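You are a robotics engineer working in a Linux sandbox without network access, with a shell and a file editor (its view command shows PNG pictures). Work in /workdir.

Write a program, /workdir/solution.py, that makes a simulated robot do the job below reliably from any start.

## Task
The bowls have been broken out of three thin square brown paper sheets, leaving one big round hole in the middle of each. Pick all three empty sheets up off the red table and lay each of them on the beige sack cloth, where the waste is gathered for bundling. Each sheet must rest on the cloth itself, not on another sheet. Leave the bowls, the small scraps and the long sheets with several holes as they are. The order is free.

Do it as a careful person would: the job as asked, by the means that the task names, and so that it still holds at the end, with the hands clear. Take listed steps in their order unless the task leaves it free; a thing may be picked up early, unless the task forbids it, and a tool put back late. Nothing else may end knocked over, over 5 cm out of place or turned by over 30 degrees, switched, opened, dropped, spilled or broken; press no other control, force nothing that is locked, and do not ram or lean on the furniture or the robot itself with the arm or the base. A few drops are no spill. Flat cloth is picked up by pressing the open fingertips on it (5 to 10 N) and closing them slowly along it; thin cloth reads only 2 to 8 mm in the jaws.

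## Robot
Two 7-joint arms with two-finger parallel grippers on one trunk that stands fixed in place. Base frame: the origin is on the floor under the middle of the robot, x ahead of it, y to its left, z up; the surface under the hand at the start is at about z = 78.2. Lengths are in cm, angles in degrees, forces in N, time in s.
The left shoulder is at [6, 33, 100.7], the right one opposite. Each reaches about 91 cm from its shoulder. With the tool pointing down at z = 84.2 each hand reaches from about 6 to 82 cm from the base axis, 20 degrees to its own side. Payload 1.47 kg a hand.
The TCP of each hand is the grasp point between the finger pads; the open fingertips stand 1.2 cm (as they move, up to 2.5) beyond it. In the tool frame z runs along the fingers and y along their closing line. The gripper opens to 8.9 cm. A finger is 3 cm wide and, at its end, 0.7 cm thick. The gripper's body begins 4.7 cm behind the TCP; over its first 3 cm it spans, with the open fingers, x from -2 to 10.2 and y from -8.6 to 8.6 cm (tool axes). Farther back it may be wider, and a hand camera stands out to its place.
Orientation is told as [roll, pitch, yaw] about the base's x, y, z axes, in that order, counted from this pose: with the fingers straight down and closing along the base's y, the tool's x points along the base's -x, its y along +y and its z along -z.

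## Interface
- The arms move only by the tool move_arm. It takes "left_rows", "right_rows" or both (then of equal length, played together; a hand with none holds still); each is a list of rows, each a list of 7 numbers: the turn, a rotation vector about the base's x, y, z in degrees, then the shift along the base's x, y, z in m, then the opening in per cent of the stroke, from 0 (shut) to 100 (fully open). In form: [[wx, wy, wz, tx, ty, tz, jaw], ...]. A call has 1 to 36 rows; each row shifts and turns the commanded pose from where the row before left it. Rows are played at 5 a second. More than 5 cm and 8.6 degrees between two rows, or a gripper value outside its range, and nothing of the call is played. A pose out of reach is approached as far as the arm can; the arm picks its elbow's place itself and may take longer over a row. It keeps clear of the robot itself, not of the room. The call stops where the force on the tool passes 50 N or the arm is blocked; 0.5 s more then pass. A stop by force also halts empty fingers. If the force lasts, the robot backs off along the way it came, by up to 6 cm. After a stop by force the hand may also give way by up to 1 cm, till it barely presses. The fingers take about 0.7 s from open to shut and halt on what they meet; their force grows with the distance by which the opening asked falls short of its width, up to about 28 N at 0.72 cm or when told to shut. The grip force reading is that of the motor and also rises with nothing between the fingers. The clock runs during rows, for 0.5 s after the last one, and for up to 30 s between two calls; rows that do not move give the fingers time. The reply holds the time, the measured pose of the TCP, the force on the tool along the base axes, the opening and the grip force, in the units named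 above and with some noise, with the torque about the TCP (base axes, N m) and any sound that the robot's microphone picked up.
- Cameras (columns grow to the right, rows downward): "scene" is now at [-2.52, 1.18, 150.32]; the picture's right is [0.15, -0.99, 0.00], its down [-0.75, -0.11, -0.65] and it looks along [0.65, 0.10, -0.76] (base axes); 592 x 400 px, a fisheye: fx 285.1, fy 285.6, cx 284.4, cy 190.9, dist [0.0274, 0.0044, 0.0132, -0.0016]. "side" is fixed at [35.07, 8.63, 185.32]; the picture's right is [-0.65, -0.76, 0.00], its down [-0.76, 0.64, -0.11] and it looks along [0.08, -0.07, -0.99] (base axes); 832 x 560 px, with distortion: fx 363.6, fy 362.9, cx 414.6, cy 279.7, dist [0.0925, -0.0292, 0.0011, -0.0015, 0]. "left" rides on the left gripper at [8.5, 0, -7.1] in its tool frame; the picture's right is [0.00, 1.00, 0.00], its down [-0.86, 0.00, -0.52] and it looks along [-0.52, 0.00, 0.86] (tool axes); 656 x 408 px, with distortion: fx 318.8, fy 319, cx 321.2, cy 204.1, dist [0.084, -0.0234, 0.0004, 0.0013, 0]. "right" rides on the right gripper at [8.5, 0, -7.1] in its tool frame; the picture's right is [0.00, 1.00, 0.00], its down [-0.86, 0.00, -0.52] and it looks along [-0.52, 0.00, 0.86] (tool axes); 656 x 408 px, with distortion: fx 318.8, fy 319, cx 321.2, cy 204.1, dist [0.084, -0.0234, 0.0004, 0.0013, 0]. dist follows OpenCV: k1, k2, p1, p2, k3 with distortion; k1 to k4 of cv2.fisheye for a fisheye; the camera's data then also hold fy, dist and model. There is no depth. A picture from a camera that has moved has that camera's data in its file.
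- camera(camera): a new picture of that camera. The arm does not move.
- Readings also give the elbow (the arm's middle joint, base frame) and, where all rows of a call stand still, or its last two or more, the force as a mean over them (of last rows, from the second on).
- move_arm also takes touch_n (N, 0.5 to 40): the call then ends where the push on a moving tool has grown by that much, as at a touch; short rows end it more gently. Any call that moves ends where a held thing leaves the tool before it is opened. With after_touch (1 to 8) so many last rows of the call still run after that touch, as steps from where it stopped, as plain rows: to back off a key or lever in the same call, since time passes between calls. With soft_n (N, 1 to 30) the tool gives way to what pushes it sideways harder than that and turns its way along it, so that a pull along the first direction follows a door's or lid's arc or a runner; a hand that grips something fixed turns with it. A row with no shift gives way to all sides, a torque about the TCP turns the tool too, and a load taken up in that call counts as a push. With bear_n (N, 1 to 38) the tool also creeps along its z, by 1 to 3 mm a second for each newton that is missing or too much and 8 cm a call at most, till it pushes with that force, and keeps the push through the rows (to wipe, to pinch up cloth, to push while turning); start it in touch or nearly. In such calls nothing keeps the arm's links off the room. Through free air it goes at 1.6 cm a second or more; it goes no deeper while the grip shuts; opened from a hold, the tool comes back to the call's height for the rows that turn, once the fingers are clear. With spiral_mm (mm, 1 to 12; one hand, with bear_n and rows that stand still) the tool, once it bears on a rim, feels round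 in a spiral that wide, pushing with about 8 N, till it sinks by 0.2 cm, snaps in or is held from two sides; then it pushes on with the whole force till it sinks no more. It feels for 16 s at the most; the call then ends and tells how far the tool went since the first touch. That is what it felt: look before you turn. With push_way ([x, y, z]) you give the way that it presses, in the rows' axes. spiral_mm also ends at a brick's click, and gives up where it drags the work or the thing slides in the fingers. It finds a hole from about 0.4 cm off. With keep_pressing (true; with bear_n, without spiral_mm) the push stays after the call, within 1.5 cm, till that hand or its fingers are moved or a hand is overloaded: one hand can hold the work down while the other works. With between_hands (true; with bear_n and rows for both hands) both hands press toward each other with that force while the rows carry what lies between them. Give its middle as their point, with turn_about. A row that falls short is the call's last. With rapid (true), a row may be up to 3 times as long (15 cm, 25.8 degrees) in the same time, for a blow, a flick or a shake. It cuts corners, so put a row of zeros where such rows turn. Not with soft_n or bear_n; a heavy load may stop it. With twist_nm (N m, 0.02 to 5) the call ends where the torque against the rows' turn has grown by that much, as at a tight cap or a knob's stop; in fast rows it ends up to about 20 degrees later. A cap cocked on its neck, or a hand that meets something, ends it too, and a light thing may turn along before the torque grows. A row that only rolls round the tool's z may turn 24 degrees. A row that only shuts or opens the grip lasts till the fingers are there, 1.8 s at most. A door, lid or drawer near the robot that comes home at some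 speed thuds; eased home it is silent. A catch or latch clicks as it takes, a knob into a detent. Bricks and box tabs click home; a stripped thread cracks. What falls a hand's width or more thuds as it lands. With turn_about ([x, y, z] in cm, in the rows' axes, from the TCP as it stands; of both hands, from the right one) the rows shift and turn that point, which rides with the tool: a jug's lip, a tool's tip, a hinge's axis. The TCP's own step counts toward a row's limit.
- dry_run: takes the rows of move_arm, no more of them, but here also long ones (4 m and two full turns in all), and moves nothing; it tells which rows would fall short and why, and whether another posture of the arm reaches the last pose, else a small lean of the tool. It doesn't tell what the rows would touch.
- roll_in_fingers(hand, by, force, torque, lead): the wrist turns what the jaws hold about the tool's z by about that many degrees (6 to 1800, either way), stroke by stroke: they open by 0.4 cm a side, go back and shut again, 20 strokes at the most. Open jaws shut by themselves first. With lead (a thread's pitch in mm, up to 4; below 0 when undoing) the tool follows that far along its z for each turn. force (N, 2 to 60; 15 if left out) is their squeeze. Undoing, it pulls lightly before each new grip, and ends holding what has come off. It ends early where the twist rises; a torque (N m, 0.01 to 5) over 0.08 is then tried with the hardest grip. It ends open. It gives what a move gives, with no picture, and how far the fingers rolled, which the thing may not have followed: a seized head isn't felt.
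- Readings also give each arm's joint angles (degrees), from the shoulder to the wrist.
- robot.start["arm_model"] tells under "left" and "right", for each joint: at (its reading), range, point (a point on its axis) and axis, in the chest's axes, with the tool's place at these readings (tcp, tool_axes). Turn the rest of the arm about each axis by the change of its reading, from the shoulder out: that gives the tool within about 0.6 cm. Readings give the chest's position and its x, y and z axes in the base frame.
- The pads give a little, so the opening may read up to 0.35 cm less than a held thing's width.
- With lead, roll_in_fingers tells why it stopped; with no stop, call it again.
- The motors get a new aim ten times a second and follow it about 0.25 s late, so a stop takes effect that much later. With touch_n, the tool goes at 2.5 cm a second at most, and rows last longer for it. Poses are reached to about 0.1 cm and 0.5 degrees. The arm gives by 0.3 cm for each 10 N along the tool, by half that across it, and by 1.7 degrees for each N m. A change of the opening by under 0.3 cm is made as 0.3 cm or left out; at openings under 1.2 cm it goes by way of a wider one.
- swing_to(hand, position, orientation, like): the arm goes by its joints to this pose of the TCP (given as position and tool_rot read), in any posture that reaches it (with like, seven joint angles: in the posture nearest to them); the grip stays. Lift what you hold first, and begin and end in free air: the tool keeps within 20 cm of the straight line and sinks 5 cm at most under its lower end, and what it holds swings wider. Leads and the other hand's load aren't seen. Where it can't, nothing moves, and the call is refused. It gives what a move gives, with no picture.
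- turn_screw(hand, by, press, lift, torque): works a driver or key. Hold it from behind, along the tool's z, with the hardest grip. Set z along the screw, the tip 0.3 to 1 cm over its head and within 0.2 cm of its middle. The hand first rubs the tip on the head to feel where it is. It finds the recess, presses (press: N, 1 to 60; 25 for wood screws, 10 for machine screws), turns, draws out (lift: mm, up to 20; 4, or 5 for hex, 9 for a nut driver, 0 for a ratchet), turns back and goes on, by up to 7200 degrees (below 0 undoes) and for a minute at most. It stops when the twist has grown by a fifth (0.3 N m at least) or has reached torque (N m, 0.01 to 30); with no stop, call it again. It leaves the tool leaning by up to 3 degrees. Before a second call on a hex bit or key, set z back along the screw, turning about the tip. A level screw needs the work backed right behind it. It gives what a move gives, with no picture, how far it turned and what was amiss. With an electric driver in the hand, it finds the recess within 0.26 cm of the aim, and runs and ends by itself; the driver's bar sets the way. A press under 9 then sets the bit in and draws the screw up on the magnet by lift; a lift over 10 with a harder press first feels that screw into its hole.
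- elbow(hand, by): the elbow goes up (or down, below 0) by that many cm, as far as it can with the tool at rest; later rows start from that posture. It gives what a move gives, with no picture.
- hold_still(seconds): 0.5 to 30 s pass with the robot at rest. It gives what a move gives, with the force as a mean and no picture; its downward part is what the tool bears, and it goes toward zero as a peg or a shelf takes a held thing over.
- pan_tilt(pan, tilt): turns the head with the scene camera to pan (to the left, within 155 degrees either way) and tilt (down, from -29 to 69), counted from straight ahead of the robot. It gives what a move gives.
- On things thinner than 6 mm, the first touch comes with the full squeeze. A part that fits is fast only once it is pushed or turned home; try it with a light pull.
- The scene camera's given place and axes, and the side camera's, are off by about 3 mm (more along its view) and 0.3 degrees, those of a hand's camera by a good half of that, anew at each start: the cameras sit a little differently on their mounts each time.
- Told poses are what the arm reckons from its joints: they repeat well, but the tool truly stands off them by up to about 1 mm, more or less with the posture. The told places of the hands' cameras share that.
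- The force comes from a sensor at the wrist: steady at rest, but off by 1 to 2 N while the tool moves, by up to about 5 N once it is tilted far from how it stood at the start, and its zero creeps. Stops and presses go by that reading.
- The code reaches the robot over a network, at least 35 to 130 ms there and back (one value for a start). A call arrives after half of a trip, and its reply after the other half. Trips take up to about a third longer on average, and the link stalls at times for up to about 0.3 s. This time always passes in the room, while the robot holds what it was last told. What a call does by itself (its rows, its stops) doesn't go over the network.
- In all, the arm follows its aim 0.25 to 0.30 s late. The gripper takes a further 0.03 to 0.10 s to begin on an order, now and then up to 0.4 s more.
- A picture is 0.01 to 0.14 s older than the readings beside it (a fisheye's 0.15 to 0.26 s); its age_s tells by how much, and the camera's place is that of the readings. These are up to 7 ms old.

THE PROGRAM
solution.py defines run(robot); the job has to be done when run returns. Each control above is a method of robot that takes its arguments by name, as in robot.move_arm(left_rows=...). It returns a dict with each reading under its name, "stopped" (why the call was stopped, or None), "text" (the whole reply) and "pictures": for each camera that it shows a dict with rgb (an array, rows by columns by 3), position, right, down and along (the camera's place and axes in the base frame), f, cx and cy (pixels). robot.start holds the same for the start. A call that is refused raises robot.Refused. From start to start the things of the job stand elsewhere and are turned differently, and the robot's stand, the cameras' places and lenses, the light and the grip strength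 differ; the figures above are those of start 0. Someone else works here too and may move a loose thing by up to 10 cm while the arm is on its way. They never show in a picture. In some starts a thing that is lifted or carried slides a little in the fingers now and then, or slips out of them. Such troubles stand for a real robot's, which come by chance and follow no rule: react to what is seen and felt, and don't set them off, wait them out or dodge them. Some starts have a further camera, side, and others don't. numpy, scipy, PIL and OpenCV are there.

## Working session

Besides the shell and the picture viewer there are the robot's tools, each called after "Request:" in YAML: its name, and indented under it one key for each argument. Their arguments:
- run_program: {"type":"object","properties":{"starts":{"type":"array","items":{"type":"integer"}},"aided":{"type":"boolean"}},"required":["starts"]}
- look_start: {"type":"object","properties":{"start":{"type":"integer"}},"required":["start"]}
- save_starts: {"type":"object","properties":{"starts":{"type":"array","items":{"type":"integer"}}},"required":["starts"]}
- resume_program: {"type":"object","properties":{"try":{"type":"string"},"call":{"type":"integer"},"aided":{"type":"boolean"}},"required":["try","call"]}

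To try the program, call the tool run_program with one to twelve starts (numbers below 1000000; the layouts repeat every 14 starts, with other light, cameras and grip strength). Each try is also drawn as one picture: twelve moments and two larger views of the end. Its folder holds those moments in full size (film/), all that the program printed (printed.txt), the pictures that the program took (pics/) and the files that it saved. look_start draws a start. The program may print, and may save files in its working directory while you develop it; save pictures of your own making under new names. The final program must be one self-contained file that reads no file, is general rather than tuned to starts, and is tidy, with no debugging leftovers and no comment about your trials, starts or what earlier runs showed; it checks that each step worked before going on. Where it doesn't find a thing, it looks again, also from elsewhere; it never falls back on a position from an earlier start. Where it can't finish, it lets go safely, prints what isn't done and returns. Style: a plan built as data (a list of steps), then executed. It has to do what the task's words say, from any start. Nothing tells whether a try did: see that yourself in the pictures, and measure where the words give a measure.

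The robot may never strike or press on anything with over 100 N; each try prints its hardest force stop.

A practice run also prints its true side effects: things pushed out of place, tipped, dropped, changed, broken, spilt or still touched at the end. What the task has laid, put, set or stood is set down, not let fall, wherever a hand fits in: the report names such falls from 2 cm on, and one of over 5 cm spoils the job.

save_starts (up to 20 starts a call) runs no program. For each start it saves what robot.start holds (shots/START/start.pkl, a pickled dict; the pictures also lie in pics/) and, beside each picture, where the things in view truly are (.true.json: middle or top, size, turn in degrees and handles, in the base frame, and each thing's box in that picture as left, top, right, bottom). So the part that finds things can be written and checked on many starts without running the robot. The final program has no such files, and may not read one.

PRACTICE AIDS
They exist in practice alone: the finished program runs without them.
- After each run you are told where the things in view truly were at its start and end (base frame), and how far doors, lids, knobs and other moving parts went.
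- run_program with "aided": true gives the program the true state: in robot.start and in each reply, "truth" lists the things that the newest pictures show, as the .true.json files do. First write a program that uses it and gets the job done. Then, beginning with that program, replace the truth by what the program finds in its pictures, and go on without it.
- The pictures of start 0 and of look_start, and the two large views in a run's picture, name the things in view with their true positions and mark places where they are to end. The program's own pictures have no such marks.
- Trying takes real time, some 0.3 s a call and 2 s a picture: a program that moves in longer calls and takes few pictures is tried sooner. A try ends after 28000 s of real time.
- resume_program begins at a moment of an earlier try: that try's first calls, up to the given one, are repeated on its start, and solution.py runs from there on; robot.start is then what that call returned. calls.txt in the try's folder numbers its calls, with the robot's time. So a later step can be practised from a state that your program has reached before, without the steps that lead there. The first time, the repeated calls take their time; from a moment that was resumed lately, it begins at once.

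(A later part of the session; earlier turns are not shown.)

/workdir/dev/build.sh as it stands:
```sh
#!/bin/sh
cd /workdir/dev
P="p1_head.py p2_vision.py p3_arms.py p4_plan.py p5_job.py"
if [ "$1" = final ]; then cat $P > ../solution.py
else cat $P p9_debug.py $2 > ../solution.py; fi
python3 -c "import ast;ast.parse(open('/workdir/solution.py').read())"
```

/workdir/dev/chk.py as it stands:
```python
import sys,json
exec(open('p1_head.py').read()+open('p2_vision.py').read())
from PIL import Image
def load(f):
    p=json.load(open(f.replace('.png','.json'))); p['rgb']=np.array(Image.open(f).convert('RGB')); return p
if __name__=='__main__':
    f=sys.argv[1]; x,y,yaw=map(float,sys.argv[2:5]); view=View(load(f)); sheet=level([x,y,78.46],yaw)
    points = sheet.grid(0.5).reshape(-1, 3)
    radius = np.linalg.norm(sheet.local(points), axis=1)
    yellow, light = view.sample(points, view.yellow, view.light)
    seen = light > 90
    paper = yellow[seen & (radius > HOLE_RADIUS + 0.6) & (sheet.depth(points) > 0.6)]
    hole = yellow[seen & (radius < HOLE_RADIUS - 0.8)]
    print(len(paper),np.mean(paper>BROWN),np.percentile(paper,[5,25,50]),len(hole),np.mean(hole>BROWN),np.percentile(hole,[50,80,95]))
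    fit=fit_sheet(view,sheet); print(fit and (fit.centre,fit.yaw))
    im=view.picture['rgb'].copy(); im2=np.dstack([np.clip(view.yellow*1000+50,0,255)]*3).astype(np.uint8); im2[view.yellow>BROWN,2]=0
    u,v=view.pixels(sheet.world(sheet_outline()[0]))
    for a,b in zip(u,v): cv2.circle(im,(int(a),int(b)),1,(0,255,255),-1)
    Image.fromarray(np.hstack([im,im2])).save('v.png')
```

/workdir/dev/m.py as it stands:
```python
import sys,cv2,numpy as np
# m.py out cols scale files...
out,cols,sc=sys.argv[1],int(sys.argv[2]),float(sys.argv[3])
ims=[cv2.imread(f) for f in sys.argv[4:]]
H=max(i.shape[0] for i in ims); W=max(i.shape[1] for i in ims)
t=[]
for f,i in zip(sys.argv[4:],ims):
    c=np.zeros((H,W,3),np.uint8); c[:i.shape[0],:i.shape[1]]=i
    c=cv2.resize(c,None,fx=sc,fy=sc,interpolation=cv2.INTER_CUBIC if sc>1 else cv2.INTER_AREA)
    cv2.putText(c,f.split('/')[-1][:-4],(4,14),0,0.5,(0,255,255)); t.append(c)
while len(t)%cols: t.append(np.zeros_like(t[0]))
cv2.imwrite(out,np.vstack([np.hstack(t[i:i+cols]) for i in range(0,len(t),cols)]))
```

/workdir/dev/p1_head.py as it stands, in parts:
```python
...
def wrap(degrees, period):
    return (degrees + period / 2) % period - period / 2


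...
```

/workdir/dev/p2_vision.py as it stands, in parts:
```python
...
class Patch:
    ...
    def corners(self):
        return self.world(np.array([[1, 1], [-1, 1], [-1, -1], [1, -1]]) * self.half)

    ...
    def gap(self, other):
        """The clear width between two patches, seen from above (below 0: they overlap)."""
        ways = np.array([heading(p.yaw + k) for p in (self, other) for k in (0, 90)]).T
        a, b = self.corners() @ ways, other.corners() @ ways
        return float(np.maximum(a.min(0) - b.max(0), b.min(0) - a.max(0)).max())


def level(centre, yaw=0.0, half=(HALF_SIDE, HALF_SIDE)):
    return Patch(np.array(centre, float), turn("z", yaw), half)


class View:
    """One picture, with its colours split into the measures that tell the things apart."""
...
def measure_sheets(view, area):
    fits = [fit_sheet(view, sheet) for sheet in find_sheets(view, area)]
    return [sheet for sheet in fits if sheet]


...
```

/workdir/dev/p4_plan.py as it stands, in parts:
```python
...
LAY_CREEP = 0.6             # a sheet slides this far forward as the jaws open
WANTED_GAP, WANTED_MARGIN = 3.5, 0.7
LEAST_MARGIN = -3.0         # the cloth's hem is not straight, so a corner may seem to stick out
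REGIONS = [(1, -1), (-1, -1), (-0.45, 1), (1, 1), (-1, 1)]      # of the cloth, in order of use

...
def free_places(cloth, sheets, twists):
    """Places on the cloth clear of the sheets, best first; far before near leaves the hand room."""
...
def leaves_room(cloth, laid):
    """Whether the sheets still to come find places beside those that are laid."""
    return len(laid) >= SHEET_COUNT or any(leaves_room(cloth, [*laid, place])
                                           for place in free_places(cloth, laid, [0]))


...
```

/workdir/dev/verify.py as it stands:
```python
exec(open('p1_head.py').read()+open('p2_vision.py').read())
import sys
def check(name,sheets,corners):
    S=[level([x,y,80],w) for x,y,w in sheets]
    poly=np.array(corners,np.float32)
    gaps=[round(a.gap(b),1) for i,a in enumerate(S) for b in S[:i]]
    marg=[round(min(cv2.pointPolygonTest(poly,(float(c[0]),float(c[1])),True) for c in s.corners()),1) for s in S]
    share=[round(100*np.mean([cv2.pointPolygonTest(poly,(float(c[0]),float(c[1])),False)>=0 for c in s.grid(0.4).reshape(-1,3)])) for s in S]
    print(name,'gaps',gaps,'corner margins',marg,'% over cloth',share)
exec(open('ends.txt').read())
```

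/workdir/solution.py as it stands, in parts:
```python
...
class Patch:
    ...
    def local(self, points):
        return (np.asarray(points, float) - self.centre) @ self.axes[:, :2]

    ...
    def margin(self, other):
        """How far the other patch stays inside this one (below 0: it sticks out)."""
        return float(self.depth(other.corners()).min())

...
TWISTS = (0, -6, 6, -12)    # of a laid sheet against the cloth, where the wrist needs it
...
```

View /workdir/dev/v.png

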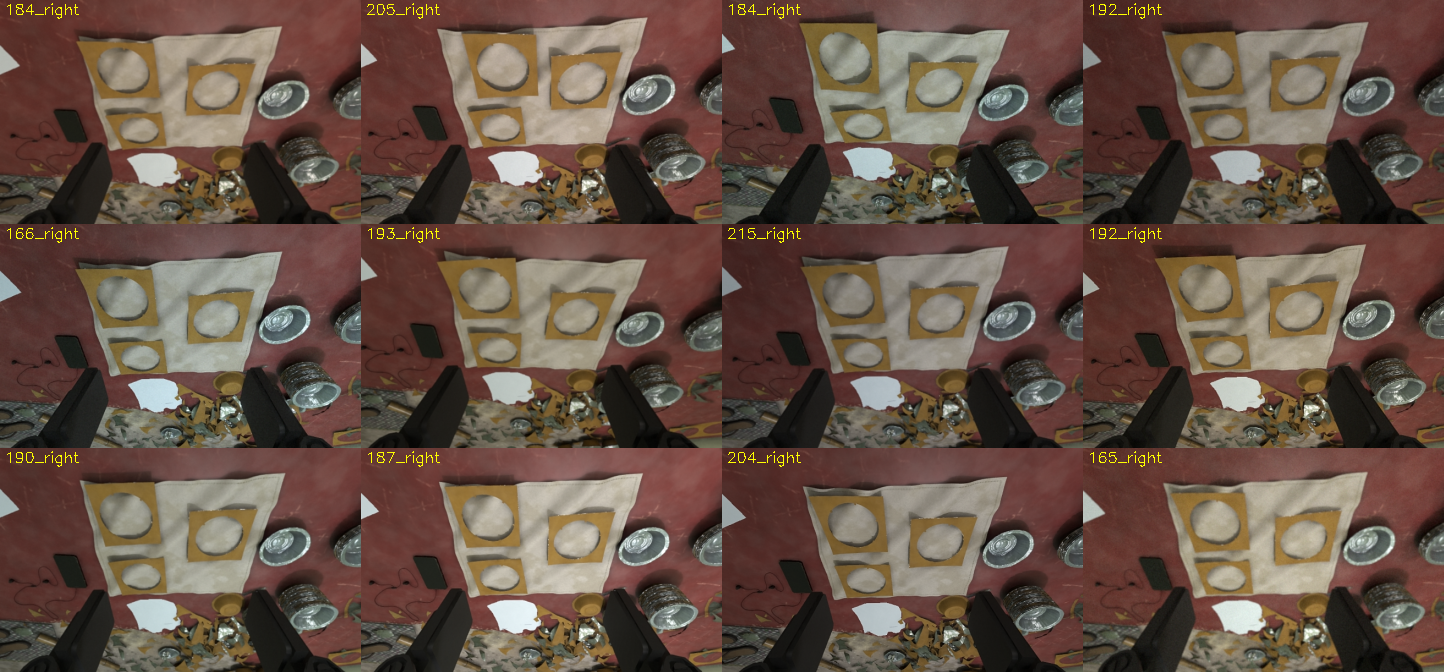

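```bash
cd /workdir/dev && cat > ends_all.txt <<'EOF'
check(100,[(86.4,-46.9,72),(64.8,-39.8,-105),(81.0,-18.4,-110)],[(69.5,0.2),(53.7,-45.7),(91.3,-62.5),(107.7,-14.9)])
check(101,[(67.1,-34.2,-112),(87.3,-41.8,-106),(80.8,-13.8,-111)],[(69.4,5.1),(53.5,-40.7),(91.1,-57.6),(107.6,-9.9)])
check(102,[(64.7,-39.5,72),(86.5,-46.8,-104),(80.6,-18.2,-110)],[(69.4,0.1),(53.7,-45.4),(91.2,-62.5),(107.6,-14.9)])
check(103,[(80.8,-42.4,-110),(61.2,-34.2,162),(75.4,-13.0,160)],[(64.5,5.1),(48.7,-40.6),(86.3,-57.5),(102.6,-9.9)])
check(104,[(86.5,-41.3,-109),(64.7,-34.6,165),(80.5,-12.7,160)],[(69.4,5.1),(53.8,-40.4),(91.3,-57.5),(107.6,-9.9)])
check(105,[(86.4,-46.9,-109),(65.6,-39.8,165),(81.3,-19.1,67)],[(69.5,0.1),(53.7,-45.4),(91.2,-62.5),(107.6,-14.9)])
check(106,[(81.0,-41.9,161),(59.0,-35.9,67),(75.0,-13.5,-19)],[(64.4,5.1),(48.7,-40.5),(86.2,-57.5),(102.7,-9.9)])
EOF
cat ends.txt >> ends_all.txt; cat > hems.py <<'EOF'
exec(open('p1_head.py').read()+open('p2_vision.py').read())
import sys
rows=[]
def check(name,sheets,corners):
    C=np.array(corners,float); mid=C.mean(0)
    S=sorted([level([x,y,80],w) for x,y,w in sheets],key=lambda s:s.centre[1]); 
    def d(s,i):
        a,b=C[i],C[(i+1)%4]; n=np.array([-(b-a)[1],(b-a)[0]]); n/=np.linalg.norm(n); n*=np.sign((mid-a)@n)
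        return ((s.corners()[:,:2]-a)@n).min()
    far,near,left=S
    rows.append([d(far,2),d(far,1),d(near,0),d(near,1),d(left,0),d(left,3),far.gap(near),left.gap(near),left.gap(far),wrap(far.yaw+20,90),wrap(near.yaw+20,90)])
exec(open(sys.argv[1]).read())
R=np.array(rows); np.set_printoptions(precision=1,suppress=True,linewidth=150)
print('far:farhem,right near:nearhem,right left:near,left gaps fn ln lf yaws'); print(R.mean(0)); print(R.std(0)); print(R.min(0))
EOF
python3 hems.py ends_all.txt
cat > moved.py <<'EOF'
import sys,glob,os
exec(open('chk.py').read().split("if __name__")[0])
# head-camera surveys in each try: where the sheets on the table lay
for d in sorted(glob.glob('../runs/0[23][09]_start*')):
    if not os.path.basename(d).startswith(tuple(sys.argv[1:])): continue
    if 'has moved' not in open(d+'/printed.txt').read(): continue
    print(os.path.basename(d)); prev=None
    fs=sorted(glob.glob(d+'/pics/*.png'))
    for f,g in zip(fs,fs[1:]):
        if f.endswith('scene.png') and g.endswith('right.png') and not os.path.basename(f).startswith('000'):
            p=load(g)
            if p['position'][2]<112: continue
            S=measure_sheets(View(load(f)),level([62,0,78.45],half=(48,78)))
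            print('   ',os.path.basename(f),sorted((round(float(s.centre[1]),1),round(float(s.centre[0]),1)) for s in S if s.centre[0]<55))
EOF
python3 moved.py 029 030
```

```text
far:farhem,right near:nearhem,right left:near,left gaps fn ln lf yaws
[0.5 2.7 0.1 0.8 7.5 3.8 4.2 7.1 7.5 2.8 2. ]
[0.6 0.4 0.9 1.5 0.5 0.5 0.7 1.1 0.7 2.3 2.2]
[-0.9  2.1 -1.3 -0.7  6.4  2.5  3.1  3.3  6.2  0.  -3. ]
029_start100
    006_scene.png [(-38.4, 39.9), (-6.9, 39.5), (16.6, 36.9)]
    022_scene.png [(-38.3, 39.9), (-6.9, 39.5), (25.1, 41.0)]
    078_scene.png [(-38.4, 39.9), (-6.9, 39.5)]
    135_scene.png [(-38.4, 39.9)]
    204_scene.png []
029_start102
    006_scene.png [(-27.5, 44.1), (-7.0, 39.8), (27.4, 40.2)]
    022_scene.png [(-27.5, 44.1), (-7.0, 39.8), (36.8, 38.2)]
    076_scene.png [(-27.5, 44.1), (36.8, 38.2)]
    137_scene.png [(-27.5, 44.1)]
    193_scene.png []
029_start103
    006_scene.png [(-33.6, 37.0), (-4.5, 35.6), (25.2, 35.9)]
    068_scene.png [(-33.6, 37.0), (-4.5, 35.6)]
    092_scene.png [(-33.6, 37.0), (10.2, 35.0)]
    141_scene.png [(-33.6, 37.0)]
    198_scene.png []
029_start104
    006_scene.png [(-41.6, 40.0), (-4.4, 38.3), (19.8, 39.9)]
    062_scene.png [(-41.6, 40.0), (-4.4, 38.3)]
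    113_scene.png [(-41.6, 40.0)]
    156_scene.png [(5.0, 39.6)]
    202_scene.png []
029_start106
    006_scene.png [(-37.5, 36.1), (-1.5, 37.4), (23.1, 33.8)]
    062_scene.png [(-37.5, 36.1), (-1.5, 37.4)]
    112_scene.png [(-37.5, 36.1)]
    164_scene.png [(7.1, 36.4)]
    210_scene.png []
030_start108
    006_scene.png [(-35.1, 39.6), (4.3, 39.3), (34.4, 34.4)]
    031_scene.png [(-35.1, 39.6), (0.9, 33.4), (34.4, 34.4)]
    084_scene.png [(-35.1, 39.6), (34.4, 34.4)]
    137_scene.png [(-35.1, 39.6)]
    203_scene.png []
030_start112
    006_scene.png [(-17.9, 40.9), (7.6, 37.6), (29.1, 36.5)]
    020_scene.png [(-17.9, 40.9), (3.1, 42.2), (29.1, 36.5)]
    074_scene.png [(-17.9, 40.9), (29.1, 36.5)]
    126_scene.png [(-17.9, 40.9)]
    191_scene.png []
030_start113
    006_scene.png [(-47.3, 35.5), (2.6, 32.9), (32.1, 33.5)]
    063_scene.png [(-47.3, 35.5), (32.1, 33.5)]
    079_scene.png [(-47.3, 35.5), (38.2, 35.0)]
    144_scene.png [(-47.3, 35.5)]
    213_scene.png []
030_start2001
    006_scene.png [(-32.3, 33.0), (3.1, 34.3), (29.2, 36.0)]
    050_scene.png [(-32.3, 33.0), (29.2, 36.0)]
    078_scene.png [(-32.3, 33.0), (20.7, 34.0)]
    133_scene.png [(-32.3, 33.0)]
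    190_scene.png []
```

```bash
cd /workdir/dev && cat > moved2.py <<'EOF'
import sys,glob,os
exec(open('chk.py').read().split("if __name__")[0])
out=[]
for d,n in (('029_start103',92),('029_start104',156),('029_start106',164)):
    fs=[f for f in sorted(glob.glob(f'../runs/{d}/pics/*.png')) if int(os.path.basename(f)[:3])<=n][-3:]
    for f in fs:
        p=load(f); S=measure_sheets(View(p),level([38,0,78.45],half=(32,50)))
        print(f,np.round(p['position'],1),[(s.centre[:2].round(1).tolist(),round(s.yaw)) for s in S]); out.append(f)
os.system('python3 m.py v.png 3 0.7 '+' '.join(out))
EOF
python3 moved2.py
```

```text
../runs/029_start103/pics/082_right.png [ 21.   12.  104.4] [([32.8, 12.1], -31)]
../runs/029_start103/pics/086_right.png [22.3 12.2 87.9] [([35.0, 10.0], -32)]
../runs/029_start103/pics/092_scene.png [ -2.4  -0.8 150.5] [([37.0, -33.6], -13), ([35.0, 10.2], -31)]
../runs/029_start104/pics/148_right.png [ 26.3  12.1 104.4] [([38.2, 12.0], 7)]
../runs/029_start104/pics/151_right.png [27.7 12.1 87.9] []
../runs/029_start104/pics/156_scene.png [ -2.4  -0.8 150.5] [([39.6, 5.0], 7), ([67.8, -35.6], -17)]
../runs/029_start106/pics/156_right.png [ 20.7  12.  104.4] [([32.0, 11.8], -4)]
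../runs/029_start106/pics/159_right.png [21.5 11.8 88. ] [([36.1, 6.6], -5)]
../runs/029_start106/pics/164_scene.png [ -2.4  -0.8 150.5] [([36.4, 7.1], -4), ([61.0, -36.3], -28)]
```

View /workdir/dev/v.png

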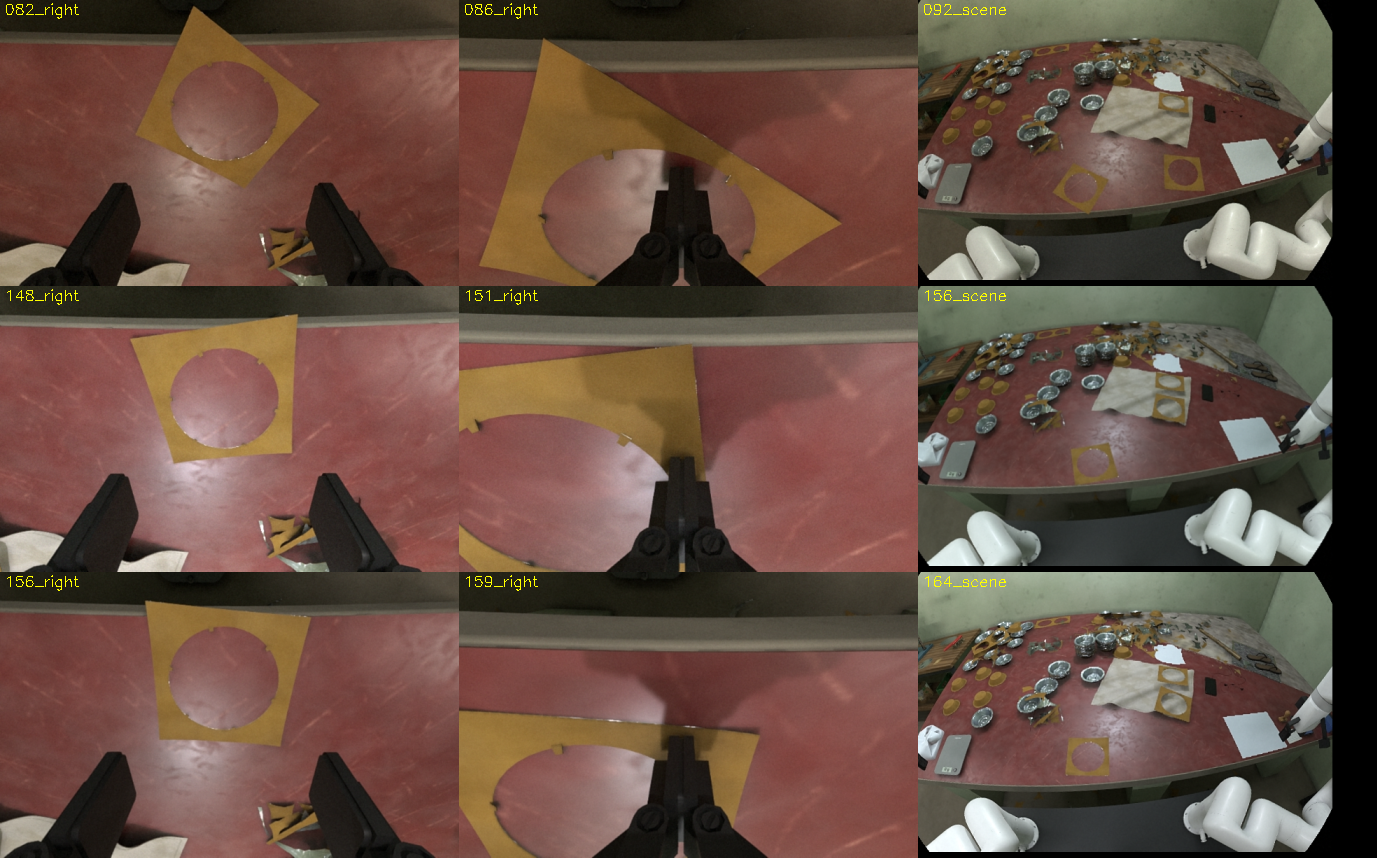

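```bash
cd /workdir/dev && sed -i 's/^WANTED_GAP, WANTED_MARGIN = 3.5, 0.7/WANTED_GAP, WANTED_MARGIN = 2.8, 1.1/; s/^REGIONS = \[(1, -1), (-1, -1), (-0.45, 1), (1, 1), (-1, 1)\]      #/REGIONS = [(1, -1), (-1, -0.9), (-0.45, 1), (1, 1), (-1, 1)]    #/' p4_plan.py && ./build.sh final && diff final_v1.py ../solution.py; python3 - <<'EOF'
import ast,re
src=open('/workdir/solution.py').read()
t=ast.parse(src)
names=[n.name for n in ast.walk(t) if isinstance(n,(ast.FunctionDef,ast.ClassDef))]
names+=[x.id for n in t.body if isinstance(n,ast.Assign) for tg in n.targets for x in ast.walk(tg) if isinstance(x,ast.Name)]
print('used once only:',[n for n in names if len(re.findall(r'\b'+n+r'\b',src))<2])
print([ (i+1) for i,l in enumerate(src.split('\n')) if l.startswith('# ---')], repr(src[-120:]))
L=src.split('\n')
for i,l in enumerate(L):
    if l.startswith('# ---'): print([x[:12] for x in L[i-3:i+2]])
print(re.findall(r'open\(|truth|imwrite|\.save|trial|debug',src))
exec(src)
cloth=level([80.7,-26,78.7],-20,(20.1,25.0)); laid=[]
for k in range(3):
    p=[p for p in free_places(cloth,laid,TWISTS) if leaves_room(cloth,[*laid,p])][0]; print(cloth.local(p.centre).round(1),round(p.yaw),round(cloth.margin(p),1),[round(p.gap(q),1) for q in laid]); laid.append(p)
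EOF
```

```text
469c469
< WANTED_GAP, WANTED_MARGIN = 3.5, 0.7
---
> WANTED_GAP, WANTED_MARGIN = 2.8, 1.1
471c471
< REGIONS = [(1, -1), (-1, -1), (-0.45, 1), (1, 1), (-1, 1)]      # of the cloth, in order of use
---
> REGIONS = [(1, -1), (-1, -0.9), (-0.45, 1), (1, 1), (-1, 1)]    # of the cloth, in order of use
used once only: ['run']
[61, 313, 457, 617] '")\n            job.let_go()\n    print(f"Not done: only {len(job.laid)} of {SHEET_COUNT} sheets lie well on the cloth.")\n'
['    return [', '', '', '# ----------', '']
['    return c', '', '', '# ----------', '']
['        retu', '', '', '# ----------', '']
['    return l', '', '', '# ----------', '']
[]
[ 10.2 -11.6] -20 1.1 []
[-10.2 -10.4] -20 1.1 [2.8]
[-4.6 11.6] -20 4.6 [5.6, 4.4]
```

```bash
cd /workdir/dev && cp ../solution.py final_v2.py
```

```text
(no output)
```

Request:
run_program:
  starts: [4200,4201,4202,4203,4204,4205,4206]

```text
start 4200: the program ran to its end; ended at 264 s after 144 calls; force stops 0; side effects: none; picture: runs/031_start4200/film.png
truly, at the start (base frame, cm): pressed paper sheet middle [36.5, 29.0, 78.5], turned -10.0 degrees; sack cloth middle [80.7, -20.9, 79.0], its own corners [[69.3, 10.0, 78.3], [54.2, -34.8, 78.5], [91.3, -52.5, 79.4], [107.5, -4.9, 78.8]], 94% lying open; pressed paper sheet middle [37.7, 7.7, 78.4], turned -177.0 degrees; pressed paper sheet middle [40.8, -17.6, 78.5], turned 107.0 degrees; paper offcut middle [61.3, 26.8, 78.7], turned -89.0 degrees; paper offcut middle [64.6, 24.4, 78.5], turned -86.0 degrees; paper offcut middle [60.2, 32.3, 78.5], turned -90.0 degrees; paper offcut middle [65.1, 28.7, 78.7], turned -90.0 degrees; long paper trimming middle [63.6, 31.0, 79.2], its own corners [[56.8, 36.6, 79.0], [60.0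, 32.0, 79.6], [71.0, 26.0, 78.5], [57.9, 37.5, 78.9]], 100% lying open; paper offcut middle [63.4, 32.4, 78.9], turned -89.0 degrees; paper offcut middle [62.0, 36.6, 80.9], turned -99.0 degrees; paper offcut middle [61.6, 37.9, 78.4], turned -90.0 degrees; paper offcut middle [70.4, 31.3, 80.6], turned -90.0 degrees; long paper trimming middle [74.6, 37.7, 81.6], its own corners [[73.2, 44.4, 80.7], [70.4, 33.7, 81.7], [76.2, 32.4, 82.0], [75.9, 41.2, 81.4]], 100% lying open; foil paper bowl middle [70.9, 41.2, 79.9], turned -60.0 degrees
truly, at the end (base frame, cm): pressed paper sheet middle [67.9, -27.7, 80.3], turned -17.0 degrees; sack cloth middle [80.5, -21.0, 78.8], its own corners [[69.5, 10.1, 78.3], [53.4, -36.1, 78.5], [91.2, -52.5, 79.0], [107.7, -4.9, 78.8]], 96% lying open; pressed paper sheet middle [86.7, -35.8, 79.8], turned 163.0 degrees; pressed paper sheet middle [80.2, -9.1, 80.0], turned 72.0 degrees; kitchen scale tare button middle [34.4, 73.5, 80.1], slid to -0.0 (shut 0.0, open 0.2); kitchen scale middle [43.0, 79.0, 79.1], turned -90.0 degrees
truly, parts that move: kitchen scale tare button slides from 0 (shut) to 2 (open) mm: -0 at the start, -0 to -0 on the way, -0 at the end
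All three sheets lie on the cloth, side by side.

start 4201: the program ran to its end; ended at 331 s after 170 calls; force stops 0; side effects: none; picture: runs/031_start4201/film.png
truly, at the start (base frame, cm): pressed paper sheet middle [33.8, 31.7, 78.5], turned 104.0 degrees; sack cloth middle [75.7, -25.9, 79.0], its own corners [[64.3, 5.0, 78.3], [49.2, -39.8, 78.5], [86.3, -57.5, 79.4], [102.5, -9.9, 78.8]], 94% lying open; pressed paper sheet middle [33.0, 2.6, 78.4], turned -79.0 degrees; pressed paper sheet middle [35.4, -47.0, 78.5], turned -60.0 degrees; paper offcut middle [56.3, 21.8, 78.7], turned -89.0 degrees; paper offcut middle [59.6, 19.4, 78.5], turned -86.0 degrees; paper offcut middle [60.1, 23.7, 78.7], turned -90.0 degrees; paper offcut middle [55.2, 27.3, 78.5], turned -90.0 degrees; long paper trimming middle [58.6, 26.0, 79.2], its own corners [[51.8, 31.6, 79.0], [55.0, 27.0, 79.6], [66.0, 21.0, 78.5], [52.9, 32.5, 78.9]], 100% lying open; paper offcut middle [58.4, 27.4, 78.9], turned -89.0 degrees; paper offcut middle [57.4, 28.0, 78.7], turned -90.0 degrees; paper offcut middle [57.0, 31.6, 80.9], turned -99.0 degrees; paper offcut middle [65.4, 26.3, 80.6], turned -90.0 degrees; paper offcut middle [56.6, 32.9, 78.4], turned -90.0 degrees
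truly, at the end (base frame, cm): pressed paper sheet middle [62.1, -33.4, 80.4], turned 71.0 degrees; sack cloth middle [75.6, -25.9, 78.8], its own corners [[64.6, 5.2, 78.3], [48.6, -40.6, 78.5], [86.2, -57.5, 78.9], [102.8, -9.9, 78.8]], 96% lying open; pressed paper sheet middle [81.5, -41.2, 79.8], turned -108.0 degrees; pressed paper sheet middle [75.1, -14.4, 80.1], turned -108.0 degrees; kitchen scale tare button middle [29.4, 68.5, 80.1], slid to -0.0 (shut 0.0, open 0.2); kitchen scale middle [38.0, 74.0, 79.1], turned -90.0 degrees
truly, parts that move: kitchen scale tare button slides from 0 (shut) to 2 (open) mm: -0 at the start, -0 to -0 on the way, -0 at the end
Looking again: the sheet has moved
All three sheets lie on the cloth, side by side.

start 4202: the program ran to its end; ended at 294 s after 148 calls; force stops 0; side effects: none; picture: runs/031_start4202/film.png
truly, at the start (base frame, cm): pressed paper sheet middle [37.0, 16.5, 78.5], turned 91.0 degrees; sack cloth middle [80.7, -30.9, 79.0], its own corners [[69.3, 0.0, 78.3], [54.2, -44.8, 78.5], [91.3, -62.5, 79.4], [107.5, -14.9, 78.8]], 94% lying open; pressed paper sheet middle [39.5, -6.9, 78.4], turned -90.0 degrees; pressed paper sheet middle [39.7, -38.5, 78.5], turned -92.0 degrees; paper offcut middle [61.3, 16.8, 78.7], turned -89.0 degrees; paper offcut middle [64.6, 14.4, 78.5], turned -86.0 degrees; paper offcut middle [65.1, 18.7, 78.7], turned -90.0 degrees; long paper trimming middle [63.6, 21.0, 79.2], its own corners [[56.8, 26.6, 79.0], [60.0, 22.0, 79.6], [71.0, 16.0, 78.5], [57.9, 27.5, 78.9]], 100% lying open; paper offcut middle [60.2, 22.3, 78.5], turned -90.0 degrees; paper offcut middle [63.4, 22.4, 78.9], turned -89.0 degrees; paper offcut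 middle [62.4, 23.0, 78.7], turned -90.0 degrees; paper offcut middle [70.4, 21.3, 80.6], turned -90.0 degrees; paper offcut middle [62.0, 26.6, 80.9], turned -99.0 degrees; paper offcut middle [61.6, 27.9, 78.4], turned -90.0 degrees; long paper trimming middle [74.6, 27.7, 81.6], its own corners [[73.2, 34.4, 80.7], [70.4, 23.7, 81.7], [76.2, 22.4, 82.0], [75.9, 31.2, 81.4]], 100% lying open; foil paper bowl middle [70.9, 31.2, 79.9], turned -60.0 degrees
truly, at the end (base frame, cm): pressed paper sheet middle [86.2, -46.3, 79.9], turned 72.0 degrees; sack cloth middle [80.5, -31.0, 78.8], its own corners [[69.5, 0.1, 78.3], [53.6, -45.7, 78.5], [91.2, -62.5, 79.0], [107.6, -14.9, 78.8]], 96% lying open; pressed paper sheet middle [67.0, -38.1, 80.5], turned -107.0 degrees; pressed paper sheet middle [78.5, -18.9, 80.1], turned -106.0 degrees; kitchen scale middle [43.0, 69.0, 79.1], turned -90.0 degrees
truly, parts that move: kitchen scale tare button slides from 0 (shut) to 2 (open) mm: -0 at the start, -0 to -0 on the way, -0 at the end
All three sheets lie on the cloth, side by side.

start 4203: the program ran to its end; ended at 279 s after 145 calls; force stops 0; side effects: none; picture: runs/031_start4203/film.png
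truly, at the start (base frame, cm): pressed paper sheet middle [39.0, 35.5, 78.5], turned -35.0 degrees; sack cloth middle [80.7, -25.9, 79.0], its own corners [[69.3, 5.0, 78.3], [54.2, -39.8, 78.5], [91.3, -57.5, 79.4], [107.5, -9.9, 78.8]], 94% lying open; pressed paper sheet middle [40.6, 0.3, 78.4], turned -56.0 degrees; pressed paper sheet middle [41.5, -27.2, 78.5], turned -46.0 degrees; paper offcut middle [61.3, 21.8, 78.7], turned -89.0 degrees; paper offcut middle [60.2, 27.3, 78.5], turned -90.0 degrees; paper offcut middle [64.6, 19.4, 78.5], turned -86.0 degrees; long paper trimming middle [63.6, 26.0, 79.2], its own corners [[56.8, 31.6, 79.0], [60.0, 27.0, 79.6], [71.0, 21.0, 78.5], [57.9, 32.5, 78.9]], 100% lying open; paper offcut middle [65.1, 23.7, 78.7], turned -90.0 degrees; paper offcut middle [62.4, 28.0, 78.7], turned -90.0 degrees; paper offcut middle [63.4, 27.4, 78.9], turned -89.0 degrees; paper offcut middle [62.0, 31.6, 80.9], turned -99.0 degrees; paper offcut middle [61.6, 32.9, 78.4], turned -90.0 degrees; paper offcut middle [70.4, 26.3, 80.6], turned -90.0 degrees; foil paper bowl middle [70.9, 36.2, 79.9], turned -60.0 degrees; long paper trimming middle [74.6, 32.7, 81.6], its own corners [[73.2, 39.4, 80.7], [70.4, 28.7, 81.7], [76.2, 27.4, 82.0], [75.9, 36.2, 81.4]], 100% lying open
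truly, at the end (base frame, cm): pressed paper sheet middle [66.0, -32.0, 80.6], turned -110.0 degrees; sack cloth middle [80.6, -25.9, 78.9], its own corners [[69.4, 5.1, 78.3], [53.8, -40.4, 78.5], [91.2, -57.5, 79.0], [107.6, -9.9, 78.8]], 95% lying open; pressed paper sheet middle [85.7, -40.8, 80.1], turned -107.0 degrees; pressed paper sheet middle [79.2, -13.9, 80.4], turned -109.0 degrees; kitchen scale tare button middle [34.4, 68.5, 80.1], slid to -0.0 (shut 0.0, open 0.2); kitchen scale middle [43.0, 74.0, 79.1], turned -90.0 degrees
truly, parts that move: kitchen scale tare button slides from 0 (shut) to 2 (open) mm: -0 at the start, -0 to -0 on the way, -0 at the end
All three sheets lie on the cloth, side by side.

start 4204: the program ran to its end; ended at 315 s after 152 calls; force stops 0; side effects: none; picture: runs/031_start4204/film.png
truly, at the start (base frame, cm): pressed paper sheet middle [40.3, 27.3, 78.5], turned 98.0 degrees; sack cloth middle [80.7, -30.9, 79.0], its own corners [[69.3, 0.0, 78.3], [54.2, -44.8, 78.5], [91.3, -62.5, 79.4], [107.5, -14.9, 78.8]], 94% lying open; pressed paper sheet middle [39.5, -6.9, 78.4], turned -90.0 degrees; pressed paper sheet middle [43.5, -27.5, 78.5], turned -86.0 degrees; paper offcut middle [61.3, 16.8, 78.7], turned -89.0 degrees; paper offcut middle [64.6, 14.4, 78.5], turned -86.0 degrees; paper offcut middle [60.2, 22.3, 78.5], turned -90.0 degrees; paper offcut middle [65.1, 18.7, 78.7], turned -90.0 degrees; long paper trimming middle [63.6, 21.0, 79.2], its own corners [[56.8, 26.6, 79.0], [60.0, 22.0, 79.6], [71.0, 16.0, 78.5], [57.9, 27.5, 78.9]], 100% lying open; paper offcut middle [62.4, 23.0, 78.7], turned -90.0 degrees; paper offcut middle [63.4, 22.4, 78.9], turned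 -89.0 degrees; paper offcut middle [62.0, 26.6, 80.9], turned -99.0 degrees; paper offcut middle [70.4, 21.3, 80.6], turned -90.0 degrees; paper offcut middle [61.6, 27.9, 78.4], turned -90.0 degrees; long paper trimming middle [74.6, 27.7, 81.6], its own corners [[73.2, 34.4, 80.7], [70.4, 23.7, 81.7], [76.2, 22.4, 82.0], [75.9, 31.2, 81.4]], 100% lying open; foil paper bowl middle [70.9, 31.2, 79.9], turned -60.0 degrees
truly, at the end (base frame, cm): pressed paper sheet middle [86.3, -46.5, 79.9], turned 73.0 degrees; sack cloth middle [80.6, -30.9, 78.8], its own corners [[69.6, 0.2, 78.3], [53.7, -45.5, 78.5], [91.3, -62.5, 79.0], [107.7, -14.8, 78.8]], 96% lying open; pressed paper sheet middle [67.5, -38.3, 80.5], turned -106.0 degrees; pressed paper sheet middle [79.5, -19.2, 80.2], turned -108.0 degrees; kitchen scale tare button middle [34.4, 63.5, 80.1], slid to -0.0 (shut 0.0, open 0.2); kitchen scale middle [43.0, 69.0, 79.1], turned -90.0 degrees
truly, parts that move: kitchen scale tare button slides from 0 (shut) to 2 (open) mm: -0 at the start, -0 to -0 on the way, -0 at the end
All three sheets lie on the cloth, side by side.

start 4205: the program ran to its end; ended at 289 s after 153 calls; force stops 0; side effects: none; picture: runs/031_start4205/film.png
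truly, at the start (base frame, cm): pressed paper sheet middle [35.9, 25.0, 78.5], turned -97.0 degrees; sack cloth middle [75.7, -25.9, 79.0], its own corners [[64.3, 5.0, 78.3], [49.2, -39.8, 78.5], [86.3, -57.5, 79.4], [102.5, -9.9, 78.8]], 94% lying open; pressed paper sheet middle [35.5, -4.7, 78.4], turned -122.0 degrees; pressed paper sheet middle [36.8, -33.9, 78.5], turned 168.0 degrees; paper offcut middle [59.6, 19.4, 78.5], turned -86.0 degrees; paper offcut middle [56.3, 21.8, 78.7], turned -89.0 degrees; paper offcut middle [60.1, 23.7, 78.7], turned -90.0 degrees; long paper trimming middle [58.6, 26.0, 79.2], its own corners [[51.8, 31.6, 79.0], [55.0, 27.0, 79.6], [66.0, 21.0, 78.5], [52.9, 32.5, 78.9]], 100% lying open; paper offcut middle [58.4, 27.4, 78.9], turned -89.0 degrees; paper offcut middle [55.2, 27.3, 78.5], turned -90.0 degrees; paper offcut middle [65.4, 26.3, 80.6], turned -90.0 degrees; paper offcut middle [57.4, 28.0, 78.7], turned -90.0 degrees; paper offcut middle [57.0, 31.6, 80.9], turned -99.0 degrees; paper offcut middle [56.6, 32.9, 78.4], turned -90.0 degrees; long paper trimming middle [69.6, 32.7, 81.6], its own corners [[68.2, 39.4, 80.7], [65.4, 28.7, 81.7], [71.2, 27.4, 82.0], [70.9, 36.2, 81.4]], 100% lying open; paper offcut middle [72.7, 32.7, 81.7], turned -93.0 degrees
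truly, at the end (base frame, cm): pressed paper sheet middle [80.2, -41.5, 80.0], turned -112.0 degrees; sack cloth middle [75.6, -26.0, 78.9], its own corners [[64.5, 5.1, 78.3], [48.7, -40.5, 78.5], [86.2, -57.5, 79.0], [102.6, -9.9, 78.8]], 96% lying open; pressed paper sheet middle [62.0, -32.9, 80.6], turned 163.0 degrees; pressed paper sheet middle [73.8, -14.0, 80.3], turned 163.0 degrees; kitchen scale tare button middle [29.4, 68.5, 80.1], slid to -0.0 (shut 0.0, open 0.2); kitchen scale middle [38.0, 74.0, 79.1], turned -90.0 degrees
truly, parts that move: kitchen scale tare button slides from 0 (shut) to 2 (open) mm: -0 at the start, -0 to -0 on the way, -0 at the end
All three sheets lie on the cloth, side by side.

start 4206: the program ran to its end; ended at 346 s after 169 calls; force stops 0; side effects: none; picture: runs/031_start4206/film.png
truly, at the start (base frame, cm): pressed paper sheet middle [39.3, 20.0, 78.5], turned -90.0 degrees; sack cloth middle [80.7, -25.9, 79.0], its own corners [[69.3, 5.0, 78.3], [54.2, -39.8, 78.5], [91.3, -57.5, 79.4], [107.5, -9.9, 78.8]], 94% lying open; pressed paper sheet middle [37.8, -4.3, 78.4], turned 171.0 degrees; pressed paper sheet middle [39.2, -41.3, 78.5], turned 170.0 degrees; paper offcut middle [61.3, 21.8, 78.7], turned -89.0 degrees; paper offcut middle [64.6, 19.4, 78.5], turned -86.0 degrees; paper offcut middle [65.1, 23.7, 78.7], turned -90.0 degrees; paper offcut middle [60.2, 27.3, 78.5], turned -90.0 degrees; long paper trimming middle [63.6, 26.0, 79.2], its own corners [[56.8, 31.6, 79.0], [60.0, 27.0, 79.6], [71.0, 21.0, 78.5], [57.9, 32.5, 78.9]], 100% lying open; paper offcut middle [63.4, 27.4, 78.9], turned -89.0 degrees; paper offcut middle [62.4, 28.0, 78.7], turned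 -90.0 degrees; paper offcut middle [62.0, 31.6, 80.9], turned -99.0 degrees; paper offcut middle [70.4, 26.3, 80.6], turned -90.0 degrees; paper offcut middle [61.6, 32.9, 78.4], turned -90.0 degrees; long paper trimming middle [74.6, 32.7, 81.6], its own corners [[73.2, 39.4, 80.7], [70.4, 28.7, 81.7], [76.2, 27.4, 82.0], [75.9, 36.2, 81.4]], 100% lying open
truly, at the end (base frame, cm): pressed paper sheet middle [67.6, -33.2, 80.3], turned -109.0 degrees; sack cloth middle [80.4, -26.0, 78.8], its own corners [[69.4, 5.1, 78.3], [53.5, -41.0, 78.5], [91.2, -57.5, 79.0], [107.7, -9.9, 78.8]], 96% lying open; pressed paper sheet middle [86.0, -41.3, 79.8], turned 162.0 degrees; pressed paper sheet middle [80.5, -14.4, 80.0], turned 163.0 degrees; kitchen scale tare button middle [34.4, 68.5, 80.1], slid to -0.0 (shut 0.0, open 0.2); kitchen scale middle [43.0, 74.0, 79.1], turned -90.0 degrees
truly, parts that move: kitchen scale tare button slides from 0 (shut) to 2 (open) mm: -0 at the start, -0 to -0 on the way, -0 at the end
Looking again: the sheet has moved
All three sheets lie on the cloth, side by side.
```

```bash
cd /workdir/dev && cat > ends.txt <<'EOF'
check(4200,[(67.9,-27.7,-17),(86.7,-35.8,163),(80.2,-9.1,72)],[(69.5,10.1),(53.4,-36.1),(91.2,-52.5),(107.7,-4.9)])
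check(4201,[(62.1,-33.4,71),(81.5,-41.2,-108),(75.1,-14.4,-108)],[(64.6,5.2),(48.6,-40.6),(86.2,-57.5),(102.8,-9.9)])
check(4202,[(86.2,-46.3,72),(67.0,-38.1,-107),(78.5,-18.9,-106)],[(69.5,0.1),(53.6,-45.7),(91.2,-62.5),(107.6,-14.9)])
check(4203,[(66.0,-32.0,-110),(85.7,-40.8,-107),(79.2,-13.9,-109)],[(69.4,5.1),(53.8,-40.4),(91.2,-57.5),(107.6,-9.9)])
check(4204,[(86.3,-46.5,73),(67.5,-38.3,-106),(79.5,-19.2,-108)],[(69.6,0.2),(53.7,-45.5),(91.3,-62.5),(107.7,-14.8)])
check(4205,[(80.2,-41.5,-112),(62.0,-32.9,163),(73.8,-14.0,163)],[(64.5,5.1),(48.7,-40.5),(86.2,-57.5),(102.6,-9.9)])
check(4206,[(67.6,-33.2,-109),(86.0,-41.3,162),(80.5,-14.4,163)],[(69.4,5.1),(53.5,-41.0),(91.2,-57.5),(107.7,-9.9)])
EOF
python3 verify.py; python3 hems.py ends.txt; fs=""; for s in 4200 4201 4202 4203 4204 4205 4206; do fs="$fs $(ls ../runs/031_start$s/pics/*_right.png | tail -1)"; done; python3 m.py v.png 4 0.55 $fs
```

```text
4200 gaps [2.7, 3.7, 5.9] corner margins [1.8, 0.6, 4.6] % over cloth [100, 100, 100]
4201 gaps [3.1, 4.4, 5.9] corner margins [1.5, 0.8, 5.0] % over cloth [100, 100, 100]
4202 gaps [3.0, 6.3, 4.0] corner margins [1.1, 1.0, 4.8] % over cloth [100, 100, 100]
4203 gaps [3.5, 3.8, 5.9] corner margins [-0.1, 1.5, 4.9] % over cloth [99, 100, 100]
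4204 gaps [2.6, 6.4, 4.0] corner margins [0.8, 1.4, 5.1] % over cloth [100, 100, 100]
4205 gaps [1.8, 6.1, 3.9] corner margins [1.6, 1.0, 4.9] % over cloth [100, 100, 100]
4206 gaps [2.3, 4.1, 6.4] corner margins [2.0, 1.2, 4.7] % over cloth [100, 100, 100]
far:farhem,right near:nearhem,right left:near,left gaps fn ln lf yaws
[1.1 3.1 1.2 2.9 6.8 4.9 2.7 4.  6.1 1.9 2.1]
[0.4 0.3 0.7 0.5 0.8 0.2 0.5 0.2 0.2 1.6 1.4]
[ 0.6  2.7 -0.1  2.3  5.5  4.6  1.8  3.7  5.9 -2.   0. ]
```

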